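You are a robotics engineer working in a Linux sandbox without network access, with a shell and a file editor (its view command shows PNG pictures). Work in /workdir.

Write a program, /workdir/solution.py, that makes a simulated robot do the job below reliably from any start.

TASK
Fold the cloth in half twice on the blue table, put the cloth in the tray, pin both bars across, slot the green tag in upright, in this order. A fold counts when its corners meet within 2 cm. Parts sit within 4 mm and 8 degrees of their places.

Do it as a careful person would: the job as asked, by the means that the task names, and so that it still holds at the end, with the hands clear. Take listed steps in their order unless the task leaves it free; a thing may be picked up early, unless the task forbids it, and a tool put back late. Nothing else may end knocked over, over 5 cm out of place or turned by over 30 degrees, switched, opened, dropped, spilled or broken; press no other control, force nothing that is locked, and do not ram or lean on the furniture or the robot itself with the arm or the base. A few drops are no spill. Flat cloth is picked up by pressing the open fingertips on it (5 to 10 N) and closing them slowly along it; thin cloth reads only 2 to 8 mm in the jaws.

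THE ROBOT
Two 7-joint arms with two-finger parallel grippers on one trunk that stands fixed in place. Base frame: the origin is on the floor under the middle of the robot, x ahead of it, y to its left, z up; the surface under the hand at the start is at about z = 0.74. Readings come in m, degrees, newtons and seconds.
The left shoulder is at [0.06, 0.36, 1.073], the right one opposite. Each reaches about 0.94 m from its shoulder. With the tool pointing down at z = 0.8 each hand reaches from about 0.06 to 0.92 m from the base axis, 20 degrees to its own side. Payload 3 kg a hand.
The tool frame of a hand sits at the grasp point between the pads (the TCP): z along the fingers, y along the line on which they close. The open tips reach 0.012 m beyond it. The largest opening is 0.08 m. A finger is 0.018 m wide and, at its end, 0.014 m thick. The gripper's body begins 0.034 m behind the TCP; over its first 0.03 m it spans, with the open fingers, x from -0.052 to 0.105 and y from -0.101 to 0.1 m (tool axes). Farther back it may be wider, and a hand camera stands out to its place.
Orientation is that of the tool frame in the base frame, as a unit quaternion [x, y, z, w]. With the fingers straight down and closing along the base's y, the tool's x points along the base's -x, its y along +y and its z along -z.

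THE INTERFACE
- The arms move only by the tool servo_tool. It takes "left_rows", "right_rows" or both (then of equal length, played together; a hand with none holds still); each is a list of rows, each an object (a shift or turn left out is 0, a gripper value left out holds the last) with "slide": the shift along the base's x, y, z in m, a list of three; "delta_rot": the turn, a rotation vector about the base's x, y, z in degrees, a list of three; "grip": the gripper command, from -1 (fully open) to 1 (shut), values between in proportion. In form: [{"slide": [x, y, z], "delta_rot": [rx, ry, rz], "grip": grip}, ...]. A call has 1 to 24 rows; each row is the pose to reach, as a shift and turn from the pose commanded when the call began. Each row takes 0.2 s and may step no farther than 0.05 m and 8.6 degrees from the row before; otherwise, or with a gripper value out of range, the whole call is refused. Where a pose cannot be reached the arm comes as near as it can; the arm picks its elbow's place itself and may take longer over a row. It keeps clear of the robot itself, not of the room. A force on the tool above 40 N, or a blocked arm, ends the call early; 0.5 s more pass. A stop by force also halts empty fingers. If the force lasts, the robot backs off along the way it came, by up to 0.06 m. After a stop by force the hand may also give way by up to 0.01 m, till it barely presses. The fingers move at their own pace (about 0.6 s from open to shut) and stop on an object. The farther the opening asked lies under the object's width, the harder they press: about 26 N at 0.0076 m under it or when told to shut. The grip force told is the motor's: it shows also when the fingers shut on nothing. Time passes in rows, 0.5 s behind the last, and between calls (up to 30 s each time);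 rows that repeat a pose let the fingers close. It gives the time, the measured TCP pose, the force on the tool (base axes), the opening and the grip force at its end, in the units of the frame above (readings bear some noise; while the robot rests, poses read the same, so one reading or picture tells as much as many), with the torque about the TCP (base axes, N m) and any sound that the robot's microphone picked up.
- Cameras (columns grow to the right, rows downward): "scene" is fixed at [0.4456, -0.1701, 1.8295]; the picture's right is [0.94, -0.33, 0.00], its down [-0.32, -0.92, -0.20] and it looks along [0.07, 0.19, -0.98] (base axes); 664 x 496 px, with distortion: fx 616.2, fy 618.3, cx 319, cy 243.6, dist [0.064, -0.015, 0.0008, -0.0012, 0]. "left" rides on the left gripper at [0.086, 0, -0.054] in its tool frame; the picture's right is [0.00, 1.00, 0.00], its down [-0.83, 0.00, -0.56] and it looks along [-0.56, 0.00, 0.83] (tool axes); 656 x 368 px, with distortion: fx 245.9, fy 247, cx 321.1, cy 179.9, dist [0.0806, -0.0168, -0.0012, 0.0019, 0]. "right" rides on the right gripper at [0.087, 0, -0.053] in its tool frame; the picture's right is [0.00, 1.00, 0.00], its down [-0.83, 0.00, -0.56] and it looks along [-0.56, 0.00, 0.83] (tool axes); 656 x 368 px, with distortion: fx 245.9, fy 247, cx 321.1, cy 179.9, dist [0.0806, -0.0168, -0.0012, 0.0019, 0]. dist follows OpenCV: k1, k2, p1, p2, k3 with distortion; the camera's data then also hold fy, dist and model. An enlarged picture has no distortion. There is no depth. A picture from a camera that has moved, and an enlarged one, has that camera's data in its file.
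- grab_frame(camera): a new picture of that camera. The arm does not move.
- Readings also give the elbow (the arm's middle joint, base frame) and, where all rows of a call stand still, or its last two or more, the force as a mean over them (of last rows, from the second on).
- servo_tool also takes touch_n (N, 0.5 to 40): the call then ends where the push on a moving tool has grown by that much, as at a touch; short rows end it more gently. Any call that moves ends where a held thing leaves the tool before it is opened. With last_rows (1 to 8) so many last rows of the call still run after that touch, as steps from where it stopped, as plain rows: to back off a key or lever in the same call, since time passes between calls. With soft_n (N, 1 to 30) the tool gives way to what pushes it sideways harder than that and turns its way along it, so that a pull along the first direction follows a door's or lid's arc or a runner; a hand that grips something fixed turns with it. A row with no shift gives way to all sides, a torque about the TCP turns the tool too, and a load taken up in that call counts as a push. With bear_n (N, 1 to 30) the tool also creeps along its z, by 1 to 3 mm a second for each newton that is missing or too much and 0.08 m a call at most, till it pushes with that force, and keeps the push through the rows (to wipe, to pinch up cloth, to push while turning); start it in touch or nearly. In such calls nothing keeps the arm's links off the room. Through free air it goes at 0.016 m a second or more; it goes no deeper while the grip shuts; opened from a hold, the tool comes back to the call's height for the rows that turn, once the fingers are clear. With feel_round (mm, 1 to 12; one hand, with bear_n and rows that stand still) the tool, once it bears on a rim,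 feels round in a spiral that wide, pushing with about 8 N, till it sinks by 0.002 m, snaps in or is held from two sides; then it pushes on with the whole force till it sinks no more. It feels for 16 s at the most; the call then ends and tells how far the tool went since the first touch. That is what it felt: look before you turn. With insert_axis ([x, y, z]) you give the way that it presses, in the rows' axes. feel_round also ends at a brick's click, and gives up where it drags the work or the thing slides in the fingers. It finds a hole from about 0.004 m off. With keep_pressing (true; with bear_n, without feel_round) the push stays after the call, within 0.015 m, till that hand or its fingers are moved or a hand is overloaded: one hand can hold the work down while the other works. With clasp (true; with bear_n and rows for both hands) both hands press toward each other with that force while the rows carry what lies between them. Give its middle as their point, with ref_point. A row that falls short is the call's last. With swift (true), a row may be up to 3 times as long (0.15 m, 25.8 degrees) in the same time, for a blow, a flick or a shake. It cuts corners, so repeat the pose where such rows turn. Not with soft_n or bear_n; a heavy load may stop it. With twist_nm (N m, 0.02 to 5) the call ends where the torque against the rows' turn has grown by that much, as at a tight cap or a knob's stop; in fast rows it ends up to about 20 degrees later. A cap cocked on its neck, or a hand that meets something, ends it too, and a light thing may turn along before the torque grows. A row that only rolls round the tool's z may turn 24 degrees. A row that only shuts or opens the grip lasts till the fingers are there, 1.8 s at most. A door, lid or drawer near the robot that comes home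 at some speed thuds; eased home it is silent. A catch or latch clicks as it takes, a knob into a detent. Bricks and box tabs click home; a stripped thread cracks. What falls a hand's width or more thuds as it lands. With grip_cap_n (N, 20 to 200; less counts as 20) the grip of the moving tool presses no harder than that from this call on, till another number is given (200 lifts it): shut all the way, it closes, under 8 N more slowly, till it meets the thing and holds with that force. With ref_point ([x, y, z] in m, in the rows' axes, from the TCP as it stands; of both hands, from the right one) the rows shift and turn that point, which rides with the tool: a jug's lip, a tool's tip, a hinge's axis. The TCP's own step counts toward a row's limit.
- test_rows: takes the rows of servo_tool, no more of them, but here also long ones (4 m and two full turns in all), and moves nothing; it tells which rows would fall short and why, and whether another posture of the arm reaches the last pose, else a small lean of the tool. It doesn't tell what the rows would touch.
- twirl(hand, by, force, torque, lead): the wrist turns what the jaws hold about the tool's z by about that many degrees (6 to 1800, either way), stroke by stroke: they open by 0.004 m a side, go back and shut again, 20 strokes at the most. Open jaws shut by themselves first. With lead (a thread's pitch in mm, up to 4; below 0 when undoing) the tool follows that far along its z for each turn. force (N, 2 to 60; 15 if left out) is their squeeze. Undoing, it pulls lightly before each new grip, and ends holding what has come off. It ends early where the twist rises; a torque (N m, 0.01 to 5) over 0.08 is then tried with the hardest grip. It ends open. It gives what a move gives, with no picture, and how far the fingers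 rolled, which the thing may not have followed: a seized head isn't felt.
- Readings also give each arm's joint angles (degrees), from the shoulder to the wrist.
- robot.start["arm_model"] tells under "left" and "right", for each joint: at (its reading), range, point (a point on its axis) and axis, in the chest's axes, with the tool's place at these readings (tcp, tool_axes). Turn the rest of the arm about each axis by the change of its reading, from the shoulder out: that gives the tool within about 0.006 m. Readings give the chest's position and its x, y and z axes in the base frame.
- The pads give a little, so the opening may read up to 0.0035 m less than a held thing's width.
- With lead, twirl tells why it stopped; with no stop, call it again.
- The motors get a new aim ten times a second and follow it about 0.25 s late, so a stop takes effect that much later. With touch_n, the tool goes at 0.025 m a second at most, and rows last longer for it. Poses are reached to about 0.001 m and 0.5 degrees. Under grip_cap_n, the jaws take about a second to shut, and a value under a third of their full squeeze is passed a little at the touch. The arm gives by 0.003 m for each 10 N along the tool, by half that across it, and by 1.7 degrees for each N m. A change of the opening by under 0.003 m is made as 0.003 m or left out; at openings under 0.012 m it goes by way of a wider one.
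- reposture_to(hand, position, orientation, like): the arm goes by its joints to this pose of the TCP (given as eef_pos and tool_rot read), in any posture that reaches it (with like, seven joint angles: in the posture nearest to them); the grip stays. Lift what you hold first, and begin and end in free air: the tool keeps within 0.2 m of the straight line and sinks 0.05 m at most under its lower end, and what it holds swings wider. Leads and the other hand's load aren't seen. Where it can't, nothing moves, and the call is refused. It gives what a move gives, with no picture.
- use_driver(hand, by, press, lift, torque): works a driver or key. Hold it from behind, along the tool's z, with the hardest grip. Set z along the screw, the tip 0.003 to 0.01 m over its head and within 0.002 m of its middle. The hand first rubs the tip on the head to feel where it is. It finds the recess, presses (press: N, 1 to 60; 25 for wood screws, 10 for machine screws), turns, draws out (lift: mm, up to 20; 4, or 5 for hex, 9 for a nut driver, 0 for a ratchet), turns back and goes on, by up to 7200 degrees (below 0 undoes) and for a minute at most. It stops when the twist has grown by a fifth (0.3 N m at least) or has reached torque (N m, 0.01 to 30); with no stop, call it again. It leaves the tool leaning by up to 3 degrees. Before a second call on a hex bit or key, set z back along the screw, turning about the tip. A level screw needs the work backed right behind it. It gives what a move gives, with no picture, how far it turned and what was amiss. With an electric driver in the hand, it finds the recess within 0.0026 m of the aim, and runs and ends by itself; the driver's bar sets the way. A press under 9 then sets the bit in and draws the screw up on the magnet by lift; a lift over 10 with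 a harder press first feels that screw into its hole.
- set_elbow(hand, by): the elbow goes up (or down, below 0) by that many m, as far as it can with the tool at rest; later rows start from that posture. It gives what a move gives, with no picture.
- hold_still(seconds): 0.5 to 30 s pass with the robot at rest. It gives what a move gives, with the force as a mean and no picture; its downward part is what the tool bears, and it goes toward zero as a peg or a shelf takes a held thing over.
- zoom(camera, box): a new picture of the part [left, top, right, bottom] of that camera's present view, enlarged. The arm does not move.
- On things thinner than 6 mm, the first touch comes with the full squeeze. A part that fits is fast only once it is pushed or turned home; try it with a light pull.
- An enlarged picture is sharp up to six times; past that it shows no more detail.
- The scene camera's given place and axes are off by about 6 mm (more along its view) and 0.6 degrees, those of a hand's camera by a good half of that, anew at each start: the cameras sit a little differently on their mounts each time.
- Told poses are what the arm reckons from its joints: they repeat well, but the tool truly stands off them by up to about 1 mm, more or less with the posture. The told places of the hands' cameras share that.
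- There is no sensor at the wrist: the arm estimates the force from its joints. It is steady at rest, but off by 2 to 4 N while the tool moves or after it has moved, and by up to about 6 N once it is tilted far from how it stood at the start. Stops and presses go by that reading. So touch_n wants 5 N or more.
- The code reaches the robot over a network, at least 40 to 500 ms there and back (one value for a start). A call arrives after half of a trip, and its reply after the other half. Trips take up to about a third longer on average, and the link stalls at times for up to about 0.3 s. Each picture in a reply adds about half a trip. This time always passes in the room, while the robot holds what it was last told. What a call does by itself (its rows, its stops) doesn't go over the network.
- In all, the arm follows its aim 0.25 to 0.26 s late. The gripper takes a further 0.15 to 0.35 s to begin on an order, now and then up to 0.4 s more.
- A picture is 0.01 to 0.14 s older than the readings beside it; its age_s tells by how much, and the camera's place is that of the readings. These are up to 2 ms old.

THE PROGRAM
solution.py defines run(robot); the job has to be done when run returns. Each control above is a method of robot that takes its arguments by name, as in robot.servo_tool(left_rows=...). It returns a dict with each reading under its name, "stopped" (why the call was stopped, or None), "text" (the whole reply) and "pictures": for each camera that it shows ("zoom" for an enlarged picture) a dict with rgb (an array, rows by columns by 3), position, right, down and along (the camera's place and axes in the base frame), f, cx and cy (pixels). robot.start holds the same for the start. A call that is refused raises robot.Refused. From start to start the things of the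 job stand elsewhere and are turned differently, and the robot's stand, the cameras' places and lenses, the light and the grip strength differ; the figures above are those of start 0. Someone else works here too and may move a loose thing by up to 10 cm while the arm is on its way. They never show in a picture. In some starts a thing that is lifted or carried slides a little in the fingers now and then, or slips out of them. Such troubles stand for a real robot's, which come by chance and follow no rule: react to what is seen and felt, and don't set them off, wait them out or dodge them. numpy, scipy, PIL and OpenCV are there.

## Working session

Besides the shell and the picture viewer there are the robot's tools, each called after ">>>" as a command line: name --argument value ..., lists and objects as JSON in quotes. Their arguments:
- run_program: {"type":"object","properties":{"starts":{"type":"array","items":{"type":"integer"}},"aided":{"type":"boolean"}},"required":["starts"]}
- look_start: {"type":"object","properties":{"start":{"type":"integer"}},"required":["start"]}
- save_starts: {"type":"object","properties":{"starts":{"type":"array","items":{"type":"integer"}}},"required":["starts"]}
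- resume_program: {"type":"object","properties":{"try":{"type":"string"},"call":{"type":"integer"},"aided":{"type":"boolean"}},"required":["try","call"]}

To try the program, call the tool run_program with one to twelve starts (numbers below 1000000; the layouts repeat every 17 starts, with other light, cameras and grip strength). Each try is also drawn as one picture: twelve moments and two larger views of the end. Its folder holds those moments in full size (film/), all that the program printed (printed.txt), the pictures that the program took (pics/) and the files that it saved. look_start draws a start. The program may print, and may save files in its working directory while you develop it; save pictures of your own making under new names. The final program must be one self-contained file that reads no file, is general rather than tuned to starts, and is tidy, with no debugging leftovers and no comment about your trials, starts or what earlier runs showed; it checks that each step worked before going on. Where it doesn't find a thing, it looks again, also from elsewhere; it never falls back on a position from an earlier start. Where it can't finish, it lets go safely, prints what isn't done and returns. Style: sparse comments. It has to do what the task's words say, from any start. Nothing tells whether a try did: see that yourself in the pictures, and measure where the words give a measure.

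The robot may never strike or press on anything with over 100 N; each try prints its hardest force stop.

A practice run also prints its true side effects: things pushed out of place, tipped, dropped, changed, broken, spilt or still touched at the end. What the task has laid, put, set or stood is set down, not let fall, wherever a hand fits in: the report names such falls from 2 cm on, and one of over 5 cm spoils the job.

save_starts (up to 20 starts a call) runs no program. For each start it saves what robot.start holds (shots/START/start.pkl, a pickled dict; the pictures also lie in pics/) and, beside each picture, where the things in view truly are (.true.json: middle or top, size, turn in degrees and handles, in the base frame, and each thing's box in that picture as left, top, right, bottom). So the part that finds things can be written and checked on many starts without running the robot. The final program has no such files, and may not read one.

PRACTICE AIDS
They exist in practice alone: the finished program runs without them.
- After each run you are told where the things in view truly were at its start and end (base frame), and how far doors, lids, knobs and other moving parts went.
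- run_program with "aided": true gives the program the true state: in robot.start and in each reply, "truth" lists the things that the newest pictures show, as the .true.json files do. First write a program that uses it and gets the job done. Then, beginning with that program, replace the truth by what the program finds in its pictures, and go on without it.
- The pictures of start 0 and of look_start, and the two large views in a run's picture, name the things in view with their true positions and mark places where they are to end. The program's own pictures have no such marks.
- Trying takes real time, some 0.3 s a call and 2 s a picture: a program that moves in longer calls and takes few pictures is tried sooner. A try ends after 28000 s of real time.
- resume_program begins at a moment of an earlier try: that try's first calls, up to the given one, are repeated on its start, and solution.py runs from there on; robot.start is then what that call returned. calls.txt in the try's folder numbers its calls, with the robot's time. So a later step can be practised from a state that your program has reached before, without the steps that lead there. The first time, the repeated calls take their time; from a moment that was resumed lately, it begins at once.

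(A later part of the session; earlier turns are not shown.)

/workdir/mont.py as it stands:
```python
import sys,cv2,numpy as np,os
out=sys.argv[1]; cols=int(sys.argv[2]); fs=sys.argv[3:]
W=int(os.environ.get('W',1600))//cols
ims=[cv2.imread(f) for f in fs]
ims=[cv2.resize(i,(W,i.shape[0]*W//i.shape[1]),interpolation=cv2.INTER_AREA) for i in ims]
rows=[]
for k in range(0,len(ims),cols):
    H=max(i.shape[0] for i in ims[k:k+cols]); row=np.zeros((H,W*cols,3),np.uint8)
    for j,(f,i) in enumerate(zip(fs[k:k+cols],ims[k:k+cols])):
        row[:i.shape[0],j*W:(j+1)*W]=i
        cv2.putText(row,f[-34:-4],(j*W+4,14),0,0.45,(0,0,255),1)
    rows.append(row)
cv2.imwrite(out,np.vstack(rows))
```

```bash
cd /workdir; W=170 ./seg.sh 127_start160 300 400 | cut -c1-140; ls runs/127_start160 | head -80; cat lg.sh seg.sh
```

```text
 300.1 mv r [449. -174.3 757. ] w21.4 F[1 0 2] J[20 24 8 148 24 6 -87] 
 301.3 mv r [448.7 -174.7 756. ] w40.4 F[0 2 1] J[20 24 8 148 24 6 -87] 
 303.0 mv r [448.7 -114.7 861.2] w40.4 F[2 0 1] J[30 8 2 147 13 23 -69] 
 303.9 mv r [448.8 -114.6 879.3] w40.4 F[0 1 -2] J[30 5 2 147 12 25 -69] 
 307.3 mv r [434. -90.5 958.1] w80.0 F[0 0 -2] J[32 -3 3 140 4 48 32] 
 307.3 pic 035_r
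 307.3 grip 0.085 []
 311.1 mv r [450.5 -174.9 825. ] w33.6 F[1 2 1] J[23 11 3 151 17 16 -80] 
 312.4 mv r [449.1 -176. 781.2] w33.6 F[3 0 1] J[21 19 6 150 20 10 -83] 
 314.3 mv r [449.2 -175.8 755.3] w33.6 F[1 -1 -1] J[19 24 8 148 20 6 -84] 
 315.5 mv r [449.1 -175.8 755.2] w21.6 F[1 0 -1] J[19 24 8 148 20 6 -84] 
 315.5 pic 036_r
 315.5 in hand [2.5 -0.75 -0. ]
 317.4 mv r [448.7 -175.1 795.3] w21.6 F[1 2 -2] J[21 16 5 150 18 12 -81] 
 318.7 mv r [508.8 -189.5 795.6] w21.6 F[1 0 -1] J[18 21 3 141 15 17 -84] 
 321.9 mv l [547.1 296.4 1024. ] w79.6 F[1 0 1] J[12 -6 -3 133 -7 54 -77] 
 321.9 pic 037_l
 325.5 mv l [418.9 504.1 1050. ] w79.6 F[3 0 -1] J[-12 -27 -10 149 -5 58 -17] 
 326.6 mv r [508.4 -190.3 835.4] w21.6 F[1 -1 -3] J[18 14 2 142 14 22 -82] 
 329.4 mv r [495. 180.9 835. ] w21.6 F[1 0 0] J[49 41 2 96 4 39 -43] 
 329.4 pic 038_r
 329.4 in hand [5. -0.5 0. ]
 330.8 mv r [495.7 177.8 819. ] w21.6 F[2 1 -2] J[48 42 2 97 4 37 -43] 
 331.8 mv r [495.7 177.9 819.2] w21.6 F[2 1 -2] J[48 42 2 97 4 37 -43] 
 334.6 mv r [495.6 178.8 794.9] w21.6 F[-2 2 -3] J[48 45 2 96 4 35 -43] STOP stopped in row 11 (right hand): the force on the tool changed b
 335.9 mv r [495.2 178.1 790.1] w21.6 F[0 2 2] J[48 45 3 96 4 34 -44] 
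 335.9 seat [-0.22 0.13 -0.4 ]
 337.3 mv r [495.3 178.1 788.5] w33.6 F[1 1 -1] J[48 46 2 96 4 34 -43] 
 338.8 mv r [495.1 177.6 879.5] w33.6 F[1 2 -2] J[48 36 3 98 3 42 -42] 
 342.1 mv r [434.5 266. 958.3] w79.6 F[0 1 -1] J[76 37 -20 85 4 54 59] 
 342.1 pic 039_r
 342.1 REL pinned [0.5 -1.5 -2.5 -1.5]
 345.9 mv r [792. -99.4 957.5] w79.6 F[2 1 -1] J[28 57 -18 49 17 80 13] 
 345.9 pic 040_r
 345.9 grip 0.085 []
 349.8 mv r [823.4 -183.9 826.1] w33.4 F[2 2 0] J[13 62 -3 57 10 60 -84] 
 351.2 mv r [823.3 -185. 780.6] w33.4 F[0 0 -2] J[13 67 -2 55 10 57 -84] 
 353.1 mv r [823.8 -184.2 755. ] w33.4 F[1 0 0] J[13 71 -2 52 9 57 -84] 
 354.4 mv r [823.7 -184.2 754.7] w21.6 F[1 0 0] J[13 71 -2 52 9 57 -84] 
 354.4 pic 041_r
 354.4 in hand [2.75 -0.75 0. ]
 356.3 mv r [823.5 -184.5 794.5] w21.6 F[0 0 -1] J[13 66 -2 56 9 58 -84] 
 359.9 mv r [508.8 -189.9 795.1] w21.6 F[2 0 -1] J[18 21 4 141 16 17 -85] 
 363.2 mv l [546. 296.8 1024. ] w79.6 F[3 1 -1] J[12 -6 -3 133 -7 54 -77] 
 363.2 pic 042_l
 366.8 mv l [419.3 504.8 1050.5] w79.6 F[3 0 2] J[-11 -27 -10 149 -5 58 -17] 
 367.8 mv r [509.1 -190.5 835.6] w21.6 F[3 1 -3] J[19 14 2 142 13 22 -81] 
 370.9 mv r [595.5 179.2 835.8] w21.6 F[0 0 -1] J[44 52 0 75 5 49 -49] 
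 370.9 pic 043_r
 370.9 in hand [7. -0.5 0. ]
 372.2 mv r [595.6 174.4 818.3] w21.6 F[0 1 0] J[44 54 0 75 5 47 -49] 
 373.2 mv r [595.6 174.4 818.5] w21.6 F[0 0 -1] J[44 53 0 75 5 47 -49] 
 375.0 mv r [596. 174.1 809.6] w21.6 F[1 -1 2] J[44 54 1 75 6 46 -49] STOP stopped in row 5 (right hand): the force on the tool changed by a
 376.3 mv r [596. 174.1 809.6] w21.6 F[2 0 1] J[44 54 1 75 5 46 -49] STOP stopped in row 3 (right hand): the force on the tool changed by as
 376.3 seat [0.48 -0.4 19.1 ]
 377.2 mv r [595.1 174.6 817.3] w21.6 F[2 1 -3] J[44 54 1 75 5 47 -49] 
 378.2 mv r [596.1 171.6 819. ] w21.6 F[1 1 -3] J[44 53 1 76 5 47 -49] 
 379.9 mv r [596. 171.4 809.8] w21.6 F[1 1 1] J[44 54 1 76 5 46 -49] STOP stopped in row 5 (right hand): the force on the tool changed by as
 381.2 mv r [596.6 171.7 809.7] w21.6 F[1 1 0] J[43 54 1 76 5 46 -49] STOP stopped in row 3 (right hand): the force on the tool changed by a
 381.2 seat [1.08 -2.8 19.2 ]
 382.1 mv r [595.7 171.2 817.5] w21.6 F[1 1 -3] J[43 53 1 76 5 47 -49] 
 383.2 mv r [595.7 176.8 818.7] w21.6 F[2 -5 0] J[44 54 1 75 5 47 -49] 
 385.0 mv r [595.9 177.6 809.6] w21.6 F[1 -1 0] J[44 55 1 74 5 47 -49] STOP stopped in row 6 (right hand): the force on the tool changed by 
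 386.2 mv r [596. 177.6 809.6] w21.6 F[1 0 -1] J[44 55 1 74 5 47 -49] STOP stopped in row 3 (right hand): the force on the tool changed by a
 386.2 seat [0.48 3.1 19.1 ]
 387.1 mv r [595.6 178. 817.5] w21.6 F[1 -2 -2] J[44 54 1 74 5 48 -49] 
 388.2 mv r [598.1 174.5 818.6] w21.6 F[2 0 0] J[43 54 1 75 5 47 -49] 
 390.1 mv r [598.8 175.1 809.8] w21.6 F[0 2 -1] J[43 55 1 74 4 47 -49] STOP stopped in row 6 (right hand): the force on the tool changed by 
 391.4 mv r [598.9 174.8 809.8] w21.6 F[0 2 0] J[43 55 1 74 4 47 -49] STOP stopped in row 3 (right hand): the force on the tool changed by a
 391.4 seat [3.38 0.3 19.3 ]
 392.3 mv r [598.6 174.2 817.9] w21.6 F[1 0 -4] J[43 54 1 75 4 47 -49] 
 393.3 mv r [592.6 174.9 818.9] w21.6 F[1 1 -2] J[43 53 2 76 4 47 -48] 
 394.9 mv r [592.1 174.4 809.7] w21.6 F[2 1 0] J[43 54 2 76 4 46 -49] STOP stopped in row 5 (right hand): the force on the tool changed by a
 396.3 mv r [592.5 174.7 809.7] w21.6 F[0 0 0] J[43 54 2 76 4 46 -48] STOP stopped in row 3 (right hand): the force on the tool changed by a
 396.3 seat [-3.02 0.2 19.2 ]
 397.1 mv r [592.1 174. 817.7] w21.6 F[1 0 -3] J[43 53 2 76 4 46 -48] 
 398.2 mv r [598.9 171.7 818.2] w21.6 F[0 0 -2] J[43 54 2 75 4 47 -49] 
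 400.0 mv r [599.2 171.9 809.9] w21.6 F[1 1 0] J[43 54 2 75 4 46 -49] STOP stopped in row 6 (right hand): the force on the tool changed by a
001_s.pkl
001_s.png
002_l.pkl
002_l.png
003_l.pkl
003_l.png
004_l.pkl
004_l.png
005_r.pkl
005_r.png
006_r.pkl
006_r.png
007_r.pkl
007_r.png
008_l.pkl
008_l.png
009_r.pkl
009_r.png
010_r.pkl
010_r.png
011_r.pkl
011_r.png
012_r.pkl
012_r.png
013_l.pkl
013_l.png
014_r.pkl
014_r.png
015_r.pkl
015_r.png
016_l.pkl
016_l.png
017_r.pkl
017_r.png
018_r.pkl
018_r.png
019_l.pkl
019_l.png
020_lz.pkl
020_lz.png
021_lz.pkl
021_lz.png
022_lz.pkl
022_lz.png
023_lz.pkl
023_lz.png
024_lz.pkl
024_lz.png
025_l.pkl
025_l.png
026_l.pkl
026_l.png
027_lz.pkl
027_lz.png
028_lz.pkl
028_lz.png
029_lz.pkl
029_lz.png
030_l.pkl
030_l.png
031_lz.pkl
031_lz.png
032_lz.pkl
032_lz.png
033_lz.pkl
033_lz.png
034_lz.pkl
034_lz.png
035_r.pkl
035_r.png
036_r.pkl
036_r.png
037_l.pkl
037_l.png
038_r.pkl
038_r.png
039_r.pkl
039_r.png
040_r.pkl
040_r.png
#!/bin/bash
# lg.sh runprefix [regex]
for d in /workdir/runs/$1*; do echo "== $(basename $d)"; grep -E "${2:-REL|STEP|MISHAP|CRASH|Mishap|GiveUp|Error|STOP [^s]|limit|left the}" $d/log.txt | sed 's/np.float64//g;s/array//g;s/  */ /g' | cut -c1-${W:-170}; done
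#!/bin/bash
# seg.sh run t0 t1 [filter-out]
awk -v a=$2 -v b=$3 '$1>=a && $1<=b' /workdir/runs/$1/log.txt | grep -vE "${4:-hole score|hem mark|end width|^ *[0-9.]* bar 0|rod score|^ *[0-9.]* tray 0}" | sed 's/np.float64//g;s/array//g;s/  */ /g;s/\[ /[/g' | cut -c1-${W:-170}
```

```bash
cd /workdir; R=runs/127_start160; W=1400 python3 mont.py view/b.png 2 $R/037_l.png $R/042_l.png $R/038_r.png $R/043_r.png $R/046_l.png $R/050_r.png; grep -E " tray " $R/log.txt | tail -8 | cut -c1-150
```

```text
   5.0 tray 0.31 0.72 [ 0.11 -0.01  0.01  0.47]
 237.9 tray 0.39 0.64 [-0.06  0.05  0.36  0.49]
 263.6 tray 0.26 0.42 [-0.64  0.02 -0.21  0.21]
 263.6 REL tray now [ 0.36 -0.98  0.  ]
 282.4 REL rod in tray [  30. -149.   19.]
 321.9 tray 0.38 0.67 [-0.19  0.17  0.21  0.51]
 363.2 tray 0.37 0.63 [ 0.17 -0.18  0.17  0.48]
 477.8 tray 0.37 0.61 [ 0.28 -0.29  0.16  0.44]
```

View /workdir/view/b.png

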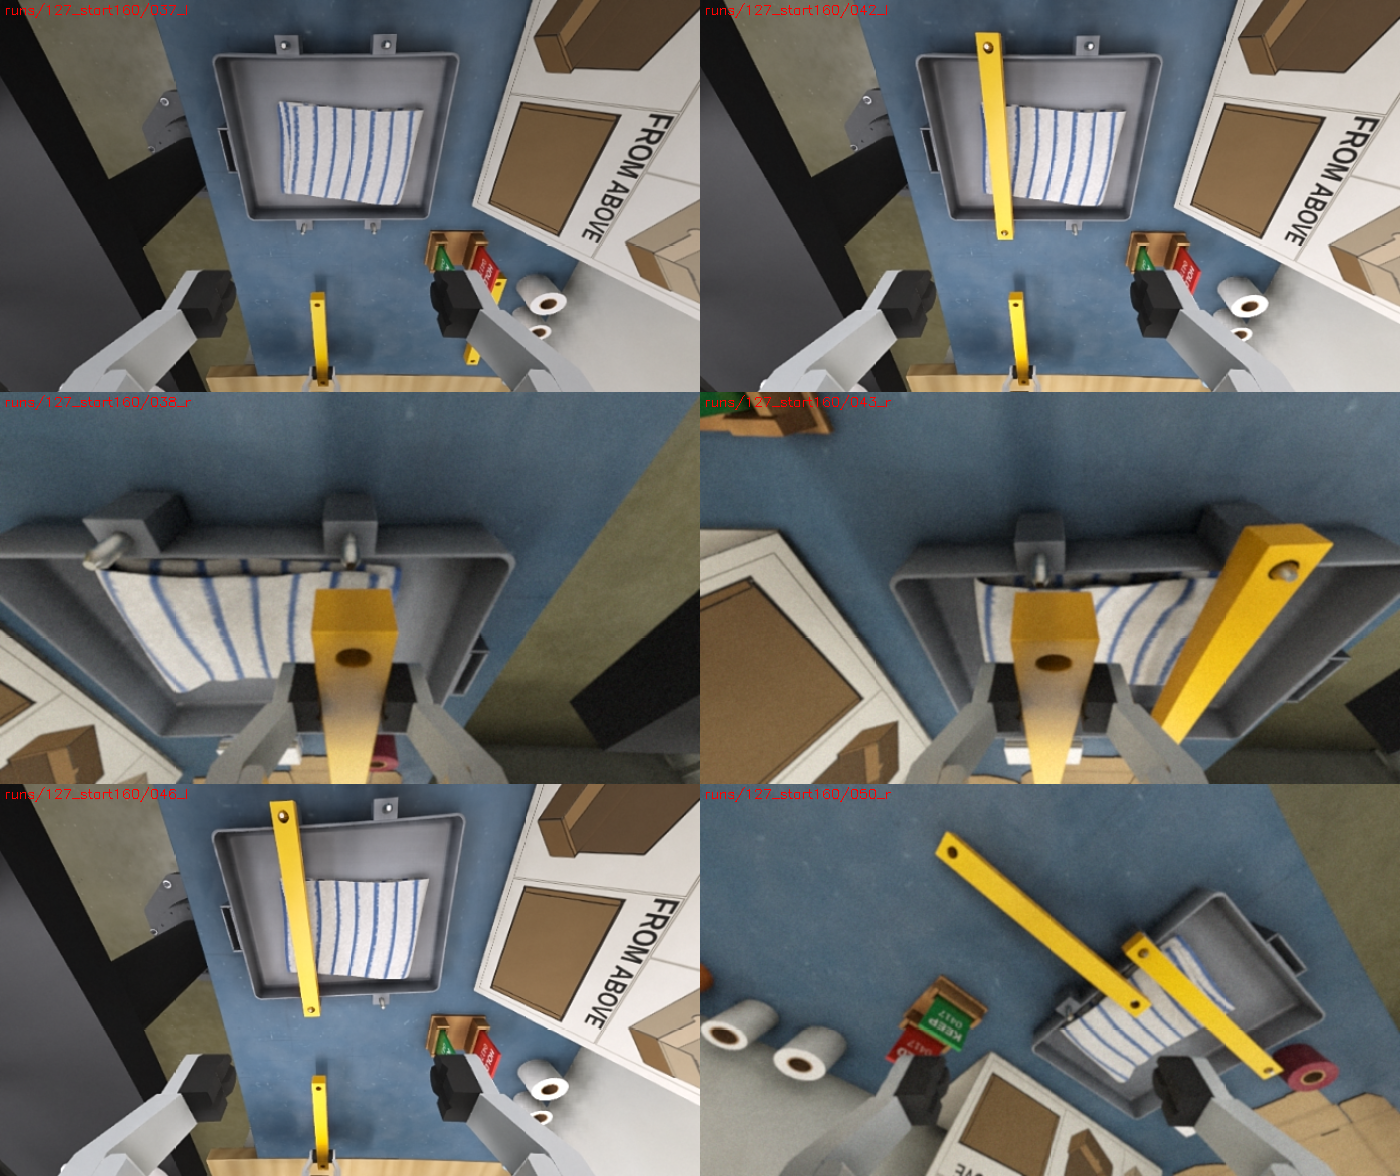

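```bash
cd /workdir; for s in 156 158 162 161; do W=130 ./lg.sh 127_start$s "REL (leg|back|hem|corners|estimate|aim|short|rod in|sag)"; done | awk '{ $1=""; print }' | tr -d ',' | awk '/REL sag/{printf "\n"} {printf "%s |", $0}' | sed 's/REL //g' | cut -c1-330
```

```text
 127_start156 |
 sag -2.0 | leg 193.1 | back 198.6 | hem [[-5.0 194.0] [-5.0 194.0]] side -8 | short 0 | corners [[0.0 0.0] [3.0 -3.0] [5.0 4.0] [10.0 -6.0]] | estimate 11.9 |
 sag 9.5 |
 sag -0.5 | leg 194.0 | back 195.4 | hem [[-14.0 196.0] [-14.0 176.0]] side -19 | short 2 | rod in tray [ 31. -150. 24.] | corners [[0.0 0.0] [0.0 -20.0] [5.0 -2.0] [12.0 -17.0]] | estimate 21.2 | aim [ -5.28 -11.12] |
 sag 22.0 |
 sag 3.0 | leg 198.3 | back 201.0 | hem [[-20.0 191.0] [-16.0 168.0]] side -26 | short 0 | rod in tray [ 18. -155. 24.] | corners [[0.0 0.0] [4.0 -23.0] [-8.0 -10.0] [6.0 -17.0]] | estimate 23.5 | aim [ -1.4 -10.33] |
 sag 6.0 |
 sag 0.5 | leg 194.8 | back 198.6 | hem [[-18.0 192.0] [-19.0 185.0]] side -21 | short 0 | rod in tray [ 26. -152. 26.] | corners [[0.0 0.0] [-1.0 -7.0] [-4.0 -8.0] [12.0 -14.0]] | estimate 18.4 | corners [[0.0 0.0] [-1.0 -7.0] [-5.0 -10.0] [10.0 -15.0]] | estimate 18.5 | 127_start158 |
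 sag -1.5 | leg 193.9 | back 197.8 | hem [[5.0 198.0] [-3.0 194.0]] side -5 | short 0 | corners [[0.0 0.0] [-8.0 -4.0] [-0.0 1.0] [2.0 -12.0]] | estimate 13.4 |
 sag 0.0 | leg 195.5 | back 194.6 | hem [[-11.0 192.0] [-11.0 192.0]] side -12 | short 2 | rod in tray [ 30. -143. 25.] | corners [[0.0 0.0] [3.0 -3.0] [10.0 18.0] [26.0 7.0]] | estimate 27.0 | aim [ -8. -18.] |
 sag 29.0 |
 sag 2.5 | leg 212.1 | back 217.0 | hem [[-21.0 210.0] [-18.0 187.0]] side -26 | short 0 | rod in tray [ -5. -157. 22.] | corners [[0.0 0.0] [3.0 -23.0] [-19.0 -15.0] [-3.0 -21.0]] | estimate 23.9 | aim [ 0. -13.68] |
 sag 6.0 |
 sag 0.0 | leg 167.6 | back 165.4 | 127_start162 |
 sag -1.5 | leg 192.8 | back 199.8 | hem [[3.0 196.0] [-6.0 193.0]] side -8 | short 0 | corners [[0.0 0.0] [-8.0 -4.0] [-5.0 -1.0] [-2.0 -10.0]] | estimate 9.8 |
 sag 1.0 | leg 195.5 | back 193.0 | hem [[-14.0 187.0] [-11.0 168.0]] side -26 | short 1 | rod in tray [ 30. -155. 19.] | corners [[0.0 0.0] [3.0 -19.0] [5.0 -3.0] [8.0 -20.0]] | estimate 21.2 | aim [-2.58 -9.37] |
 sag 4.5 |
 sag 2.0 | leg 196.1 | back 194.2 | hem [[-12.0 190.0] [-12.0 190.0]] side -13 | short 0 | rod in tray [ 30. -144. 19.] | corners [[0.0 0.0] [3.0 -3.0] [-5.0 -5.0] [9.0 -8.0]] | estimate 14.0 | corners [[0.0 0.0] [3.0 -3.0] [-6.0 -6.0] [8.0 -8.0]] | estimate 13.9 | 127_start161 |
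 sag -1.5 | leg 193.0 | back 197.8 | hem [[3.0 194.0] [-5.0 191.0]] side -8 | short 0 | corners [[0.0 0.0] [-8.0 -4.0] [1.0 2.0] [2.0 -10.0]] | estimate 12.0 |
 sag 2.0 | leg 197.1 | back 195.4 | hem [[4.0 205.0] [-5.0 201.0]] side -2 | short 10 | rod in tray [ 30. -132. 23.] | corners [[0.0 0.0] [-9.0 -5.0] [-17.0 -7.0] [2.0 -10.0]] | estimate 18.9 | corners [[0.0 0.0] [-9.0 -5.0] [-17.0 -7.0] [1.0 -10.0]] | estimate 18.6 |
```

```bash
cd /workdir; cat dev/x3.py; cat x3.txt; cat dev/r4.py; cat src/dbg.py; cat mk.sh final.sh; sed -n 288,297p src/e_job.py
```

```text
def run(robot):
    robot = Counted(robot).fill(); job = Job(robot); arms = job.arms
    v = eval(open("/workdir/x3.txt").read())
    job.corner = vec(*v["corner"], TABLE); job.tray = (vec(*v["tray"], RIM), v.get("yaw", 0)); job.tag = (vec(*v["tag"], TAG_TOP), 90)
    for h in v.get("mount", {}): arms.mount[h] = np.r_[np.radians(v["mount"][h][:3]), np.array(v["mount"][h][3:]) / 1000]
    try:
        exec(v["do"], dict(globals(), job=job, arms=arms))
        say(job, "END")
    except Exception:
        import traceback; note("CRASH", traceback.format_exc()[-300:].replace("\n", " | "))
dict(corner=(0.352,-0.35), tray=(0.548,0.213), tag=(0.65,0.0), mount=dict(left=[.02,-.06,0,1.63,1.01,4.11], right=[-.11,-.07,.18,-3.24,.66,2.16]),
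do="""
job.rod = vec(0.402,-0.117,0.756), -1
job.cloth = vec(0.447,-0.142,0.742), 0
job.bars = [(vec(0.79,-0.16,0.756), 102)]
job.check_rod()
job.attempt(job.lift_strip, *HANDS)
arms.swing(["right"], np.zeros(3), 0.12 * X, 0)
arms.settle("right", 12)
job.fold_crosswise()
""")


VAR = {}
def variant():
    import os
    for i in range(100):
        try:
            os.close(os.open("/workdir/var/%d" % i, os.O_CREAT | os.O_EXCL)); return i
        except FileExistsError: pass
def run(robot):
    V = eval(open("/workdir/variants.txt").read()); VAR.update(V[variant() % len(V)])
    robot = Counted(robot).fill(); job = Job(robot); arms = job.arms
    note("REL VARIANT", VAR)
    A = lambda n, *h: (n, lambda: job.attempt(getattr(job, n), *h, tries=7))
    P = lambda n: (n, getattr(job, n))
    try:
        plan = [P("prepare"), A("fold_lengthwise", *HANDS), P("hang_on_rod"), P("fold_crosswise"), P("stow"), P("pin_bars"), A("slot_tag", *HANDS)]
        steps(robot, job, plan[:VAR.get("n", 9)])
        say(job, "END")
    except Exception:
        import traceback; note("CRASH", traceback.format_exc()[-300:].replace("\n", " | "))


import pickle
np.set_printoptions(precision=2, suppress=True, linewidth=200)
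_LOG = open("log.txt", "w")
_S = dict(n=0, truth=[], t=0)
def note(*a):
    _LOG.write("%6.1f " % _S["t"] + " ".join(str(x) for x in a) + "\n"); _LOG.flush()
def moved(arms, rows, stop):
    _S["t"] = arms.reading["time_s"]; _S["truth"] = arms.reading.get("truth") or []
    note("  mv", " | ".join("%s %s w%.1f F%s J%s" % (h[0], (arms.pose(h)[0] * 1000).round(1), arms.width(h) * 1000, np.round(arms.reading[h + "_wrist_force"]).astype(int), np.round(arms.reading[h + "_joint angles"]).astype(int)) for h in rows), ("STOP " + stop[:80]) if stop else "")
    if stop == "out of reach": note("STOP", [l for l in arms.reading["text"].split("\n") if "reach" in l], [arms.reading[h + "_joint angles"] for h in rows])
def saw(arms, camera, reply, name=""):
    _S["n"] += 1; _S["truth"] = reply.get("truth") or []
    pic = reply["pictures"].get("zoom") or reply["pictures"][camera]
    base = "%03d_%s%s" % (_S["n"], camera[0], name); note("  pic", base)
    cv2.imwrite(base + ".png", pic["rgb"][:, :, ::-1])
    pickle.dump(dict(pic, rgb=None, truth=_S["truth"], mount=arms.mount.get(camera), gains=arms.gains[camera], poses={h: arms.pose(h) for h in HANDS}, widths={h: arms.width(h) for h in HANDS}), open(base + ".pkl", "wb"))
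def truths(name): return [t for t in _S["truth"] if t["name"] == name]
def check(job, what, *a):
    mm = lambda p, q: ((np.array(p) - q)[:2] * 1000).round(1)
    if what in ("survey", "tray") and job.tray:
        for t in truths("tray"):
            if "top" in t: note("ERR tray", mm(job.tray[0], t["top"]), round(job.tray[1] - t["yaw"] - 90, 2))
    if what in ("survey", "tag") and job.tag:
        for t in truths("green tag"): note("ERR tag", mm(job.tag[0], t["centre"]), round(wrap(job.tag[1] - t["yaw"], 180), 1))
    if what == "survey":
        note("survey", job.corner, job.cloth, job.tray, job.tag, job.bars)
        for t in truths("blue table"): note("ERR corner", job.corner is not None and mm(job.corner, vec(*t["top"]) - vec(0.299, 0.665, 0)))
    if what == "bar":
        for t in truths("keeper bar"):
            if np.linalg.norm(mm(a[0], t["centre"])) < 30: note("ERR bar", mm(a[0], t["centre"]), round(wrap(a[1] - t["yaw"], 180), 1))
    if what == "held":
        p, q = job.arms.pose(a[0]); yaw = bearing(q.apply(Y)) - 90
        for t in truths("keeper bar") + truths("green tag"):
            d = spin(Z, -yaw).apply(vec(*t["centre"]) - p)
            if abs(d[1]) < 0.02 and np.linalg.norm(d) < 0.13: note("HELD", t["name"], (d * 1000).round(1), "yaw", round(wrap(t["yaw"] - yaw, 180), 1), "tilt", t["tilt"], t["foot_top_z"])
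    if what == "ends":
        for t in truths("cloth"):
            k = np.array(t["own_corners"]); k = k[np.argsort(-k[:, 1])]
            note("ERR ends", [None if a[0][h] is None else mm(a[0][h], q.mean(0)) for h, q in zip(HANDS, (k[:2], k[2:]))])
def corners(job):
    for cam in (None, "left", "right", "scene"):
        if cam: job.arms.view(cam)
        for t in truths("cloth"): return np.array(t["own_corners"]), t
def strip(job, name):
    if "truth" not in job.arms.reading: return
    k, t = corners(job)
    note("REL %6s" % name, "L", ((k[0] - k[3]) * 1000).round(), "R", ((k[1] - k[2]) * 1000).round(), "from rod", job.rod and ((k.mean(0) - job.rod[0]) * 1000).round(), "top", t["top_z"])
def flat(job, name):
    if "truth" not in job.arms.reading: return
    k, t = corners(job); l, r = job.arms.pose("left")[0], job.arms.pose("right")[0]; f = lambda a: ((a) * 1000).round().astype(int)
    note("FLAT %6s" % name, "L in/out", f(level(k[0] - l, k[0][2] - TABLE)), f(level(k[3] - l, k[3][2] - TABLE)), "R", f(level(k[1] - r, k[1][2] - TABLE)), f(level(k[2] - r, k[2][2] - TABLE)), "h", f(l[2] - TABLE))
def say(job, name):
    if "truth" not in job.arms.reading: return
    k, t = corners(job); k = k[[3, 0, 1, 2]]; r, q = job.arms.pose("right"); u = heading(yaw_of(q)); v = np.cross(u, Z)
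    gap = max(np.linalg.norm(k[i] - k[j]) for i in range(4) for j in range(i)) * 1000
    f = lambda a: " ".join("%4.0f" % (x * 1000) for x in a)
    note("REL %-7s" % name, "x", f((k - r) @ v), "| u", f((k - r) @ u), "| L", f(r[2] - k[:, 2]), "| GAP %.0f" % gap, "top", t["top_z"], "p%d" % _S["n"])
class Counted:
    def __init__(s, robot): s.r = robot; s.n = 0; s.start = robot.start; s.Refused = robot.Refused; s.last = robot.start
    def fill(s):
        if len(s.start['pictures']) < 3: s.start = dict(s.start, pictures={c: s.grab_frame(camera=c)['pictures'][c] for c in HANDS + ('scene',)})
        return s
    def __getattr__(s, name):
        def call(**k):
            s.n += 1; s.last = getattr(s.r, name)(**k); return s.last
        return call
def ckey(r): return "/workdir/ck/%.1f_%.4f_%.4f.pkl" % (r["time_s"], r["left_eef_pos"][0], r["right_eef_pos"][1])
def steps(robot, job, plan):
    import glob
    first = 0
    if robot.start["time_s"] > 0:
        name, state, arms = pickle.load(open(min(glob.glob(ckey(robot.start).split("_")[0] + "_*"), key=lambda f: np.abs(np.array(f[:-4].split("_")[1:], float) - np.array(ckey(robot.start)[:-4].split("_")[1:], float)).sum()), "rb")); first = [p[0] for p in plan].index(name)
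        job.__dict__.update(state); job.arms.__dict__.update(arms); note("RESUMED", name)
    for name, step in plan[first:]:
        if robot.n:
            job.arms.reading = robot.hold_still(seconds=0.5)
            pickle.dump((name, {k: v for k, v in job.__dict__.items() if k != "arms"}, {k: v for k, v in job.arms.__dict__.items() if k not in ("robot", "reading")}), open(ckey(robot.last), "wb"))
        note("STEP", name, "call", robot.n); step()
#!/bin/bash
# dev build: mk.sh extra files
cd /workdir; cat src/a_base.py src/dbg.py src/b_see.py src/c_find.py src/d_arms.py src/e_job.py "$@" > solution.py; python -m py_compile solution.py
python3 undefined.py
#!/bin/bash
cd /workdir; cat src/a_base.py src/b_see.py src/c_find.py src/d_arms.py src/e_job.py src/f_run.py | grep -v '# dbg$' > solution.py; python -m py_compile solution.py; grep -n "note(\|say(\|check(self\|strip(\|dbg\|DBG" solution.py
python3 undefined.py all
            raise Mishap("the bar was moved")
        try:
            arms.shift(["right"], 0.04 * Z, step=0.01)
            arms.trace(["right"], [-self.way_out(middle, course) * heading(course),
                                   self.spot(0.16, 0.11, BAR_GRIP) - point], 0.025)
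        except Mishap:
            self.bars[0] = level(arms.place("right") + middle - point, middle[2]), course
            raise
        self.bars.pop(0)
        return slide
```

```bash
cd /workdir; R=runs/127_start158; grep -E "pic|REL" $R/log.txt | sed -n '/ 2[3-9][0-9]\.\| 3[0-9][0-9]\.\| 4[0-9][0-9]\./p' | awk '{printf "%s %s %s %s; ", $1,$2,$3,$4}'; echo
```

```text
243.8 pic 026_l ; 251.3 pic 027_l ; 251.3 REL sag 0.0; 253.2 pic 028_lz ; 256.6 pic 029_lz ; 256.6 REL leg 195.5; 262.5 pic 030_lz ; 262.5 REL back 194.6; 269.6 pic 031_l ; 269.6 REL tray now; 275.2 pic 032_lz ; 275.2 REL hem [[-11.0,; 282.0 REL short 2; 287.4 REL rod in; 288.9 pic 033_lz ; 288.9 REL corners [[0.0,; 288.9 REL estimate 27.0; 288.9 REL aim [; 313.8 pic 034_l ; 313.8 REL sag 29.0; 316.1 pic 035_l ; 316.1 REL sag 2.5; 317.9 pic 036_lz ; 321.6 pic 037_lz ; 321.6 REL leg 212.1; 327.8 pic 038_lz ; 327.8 REL back 217.0; 335.0 pic 039_l ; 335.0 REL tray now; 340.1 pic 040_lz ; 340.1 REL hem [[-21.0,; 347.1 REL short 0; 352.6 REL rod in; 354.6 pic 041_lz ; 354.6 REL corners [[0.0,; 354.6 REL estimate 23.9; 354.6 REL aim [; 381.2 pic 042_l ; 381.2 REL sag 6.0; 383.5 pic 043_l ; 383.5 REL sag 0.0; 385.3 pic 044_lz ; 388.9 pic 045_lz ; 388.9 REL leg 167.6; 393.9 pic 046_lz ; 393.9 REL back 165.4; 401.0 pic 047_l ; 401.0 REL tray now; 406.9 pic 048_lz ; 409.4 pic 049_lz ; 412.0 pic 050_lz ; 
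```

```bash
cd /workdir; R=runs/127_start158; W=1400 python3 mont.py view/b.png 3 $R/028_lz.png $R/030_lz.png $R/032_lz.png $R/033_lz.png $R/036_lz.png $R/040_lz.png $R/041_lz.png $R/044_lz.png $R/050_lz.png
```

```text
(no output)
```

View /workdir/view/b.png

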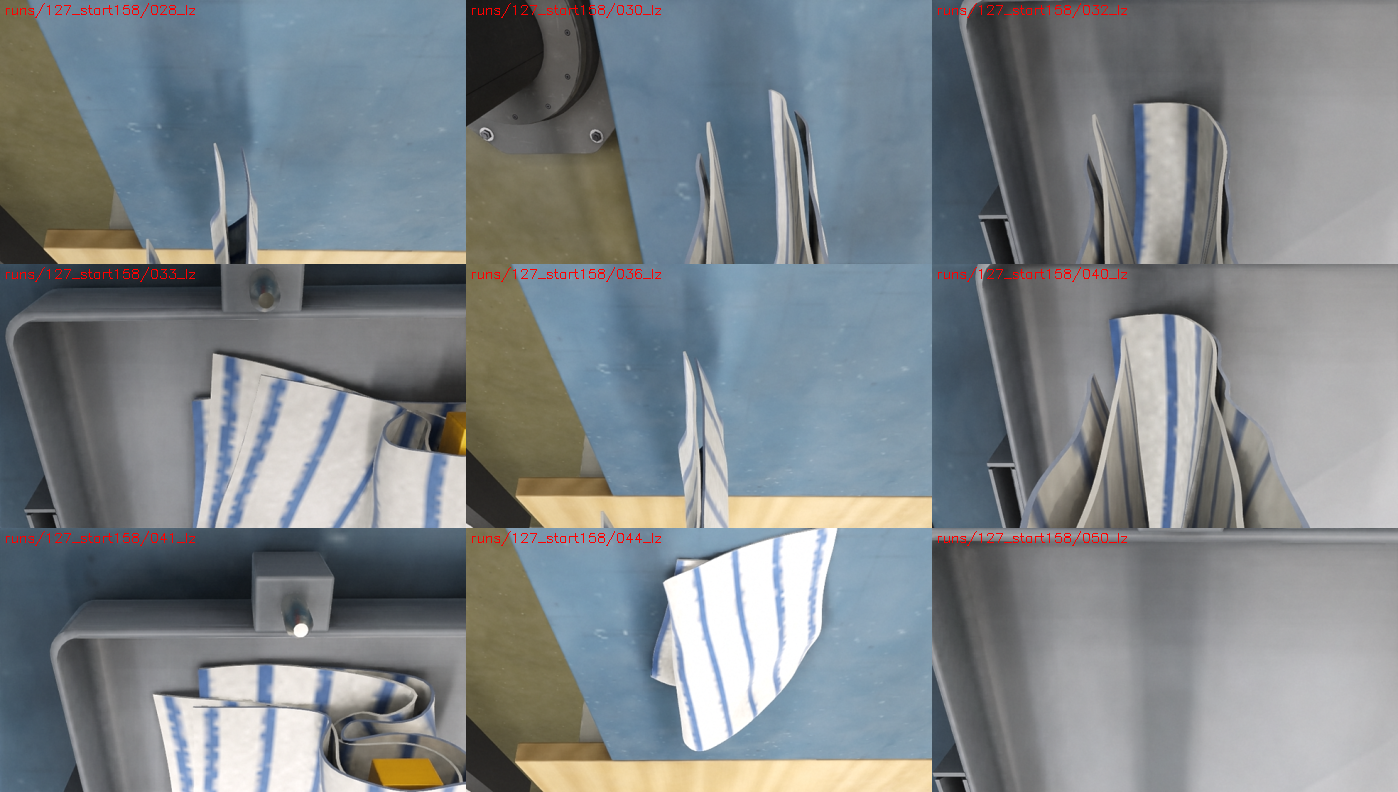

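```bash
cd /workdir; for s in 156 162; do R=runs/127_start$s; grep -B3 -E "REL (hem|corners)" $R/log.txt | grep -E "pic|mark|REL" | awk '{printf "%s %s %s; ", $2,$3,$4}'; echo; done
```

```text
pic 030_lz ; hem mark 0.07; REL hem [[-5.0,; pic 031_lz ; REL corners [[0.0,; pic 039_lz ; hem mark 0.13; REL hem [[-14.0,; pic 040_lz ; REL corners [[0.0,; pic 047_lz ; hem mark 0.4; REL hem [[-20.0,; pic 048_lz ; REL corners [[0.0,; pic 055_lz ; hem mark 0.22; REL hem [[-18.0,; pic 056_lz ; REL corners [[0.0,; pic 057_lz ; REL corners [[0.0,; 
pic 024_lz ; hem mark 0.78; REL hem [[3.0,; pic 025_lz ; REL corners [[0.0,; pic 032_lz ; hem mark 0.52; REL hem [[-14.0,; pic 033_lz ; REL corners [[0.0,; pic 040_lz ; hem mark 0.07; REL hem [[-12.0,; pic 041_lz ; REL corners [[0.0,; pic 042_lz ; REL corners [[0.0,; 
```

```bash
cd /workdir; A=runs/127_start156; B=runs/127_start162; W=1400 python3 mont.py view/b.png 4 $A/030_lz.png $A/039_lz.png $A/047_lz.png $A/055_lz.png $A/031_lz.png $A/040_lz.png $A/048_lz.png $A/056_lz.png $B/024_lz.png $B/032_lz.png $B/033_lz.png $B/040_lz.png
```

```text
(no output)
```

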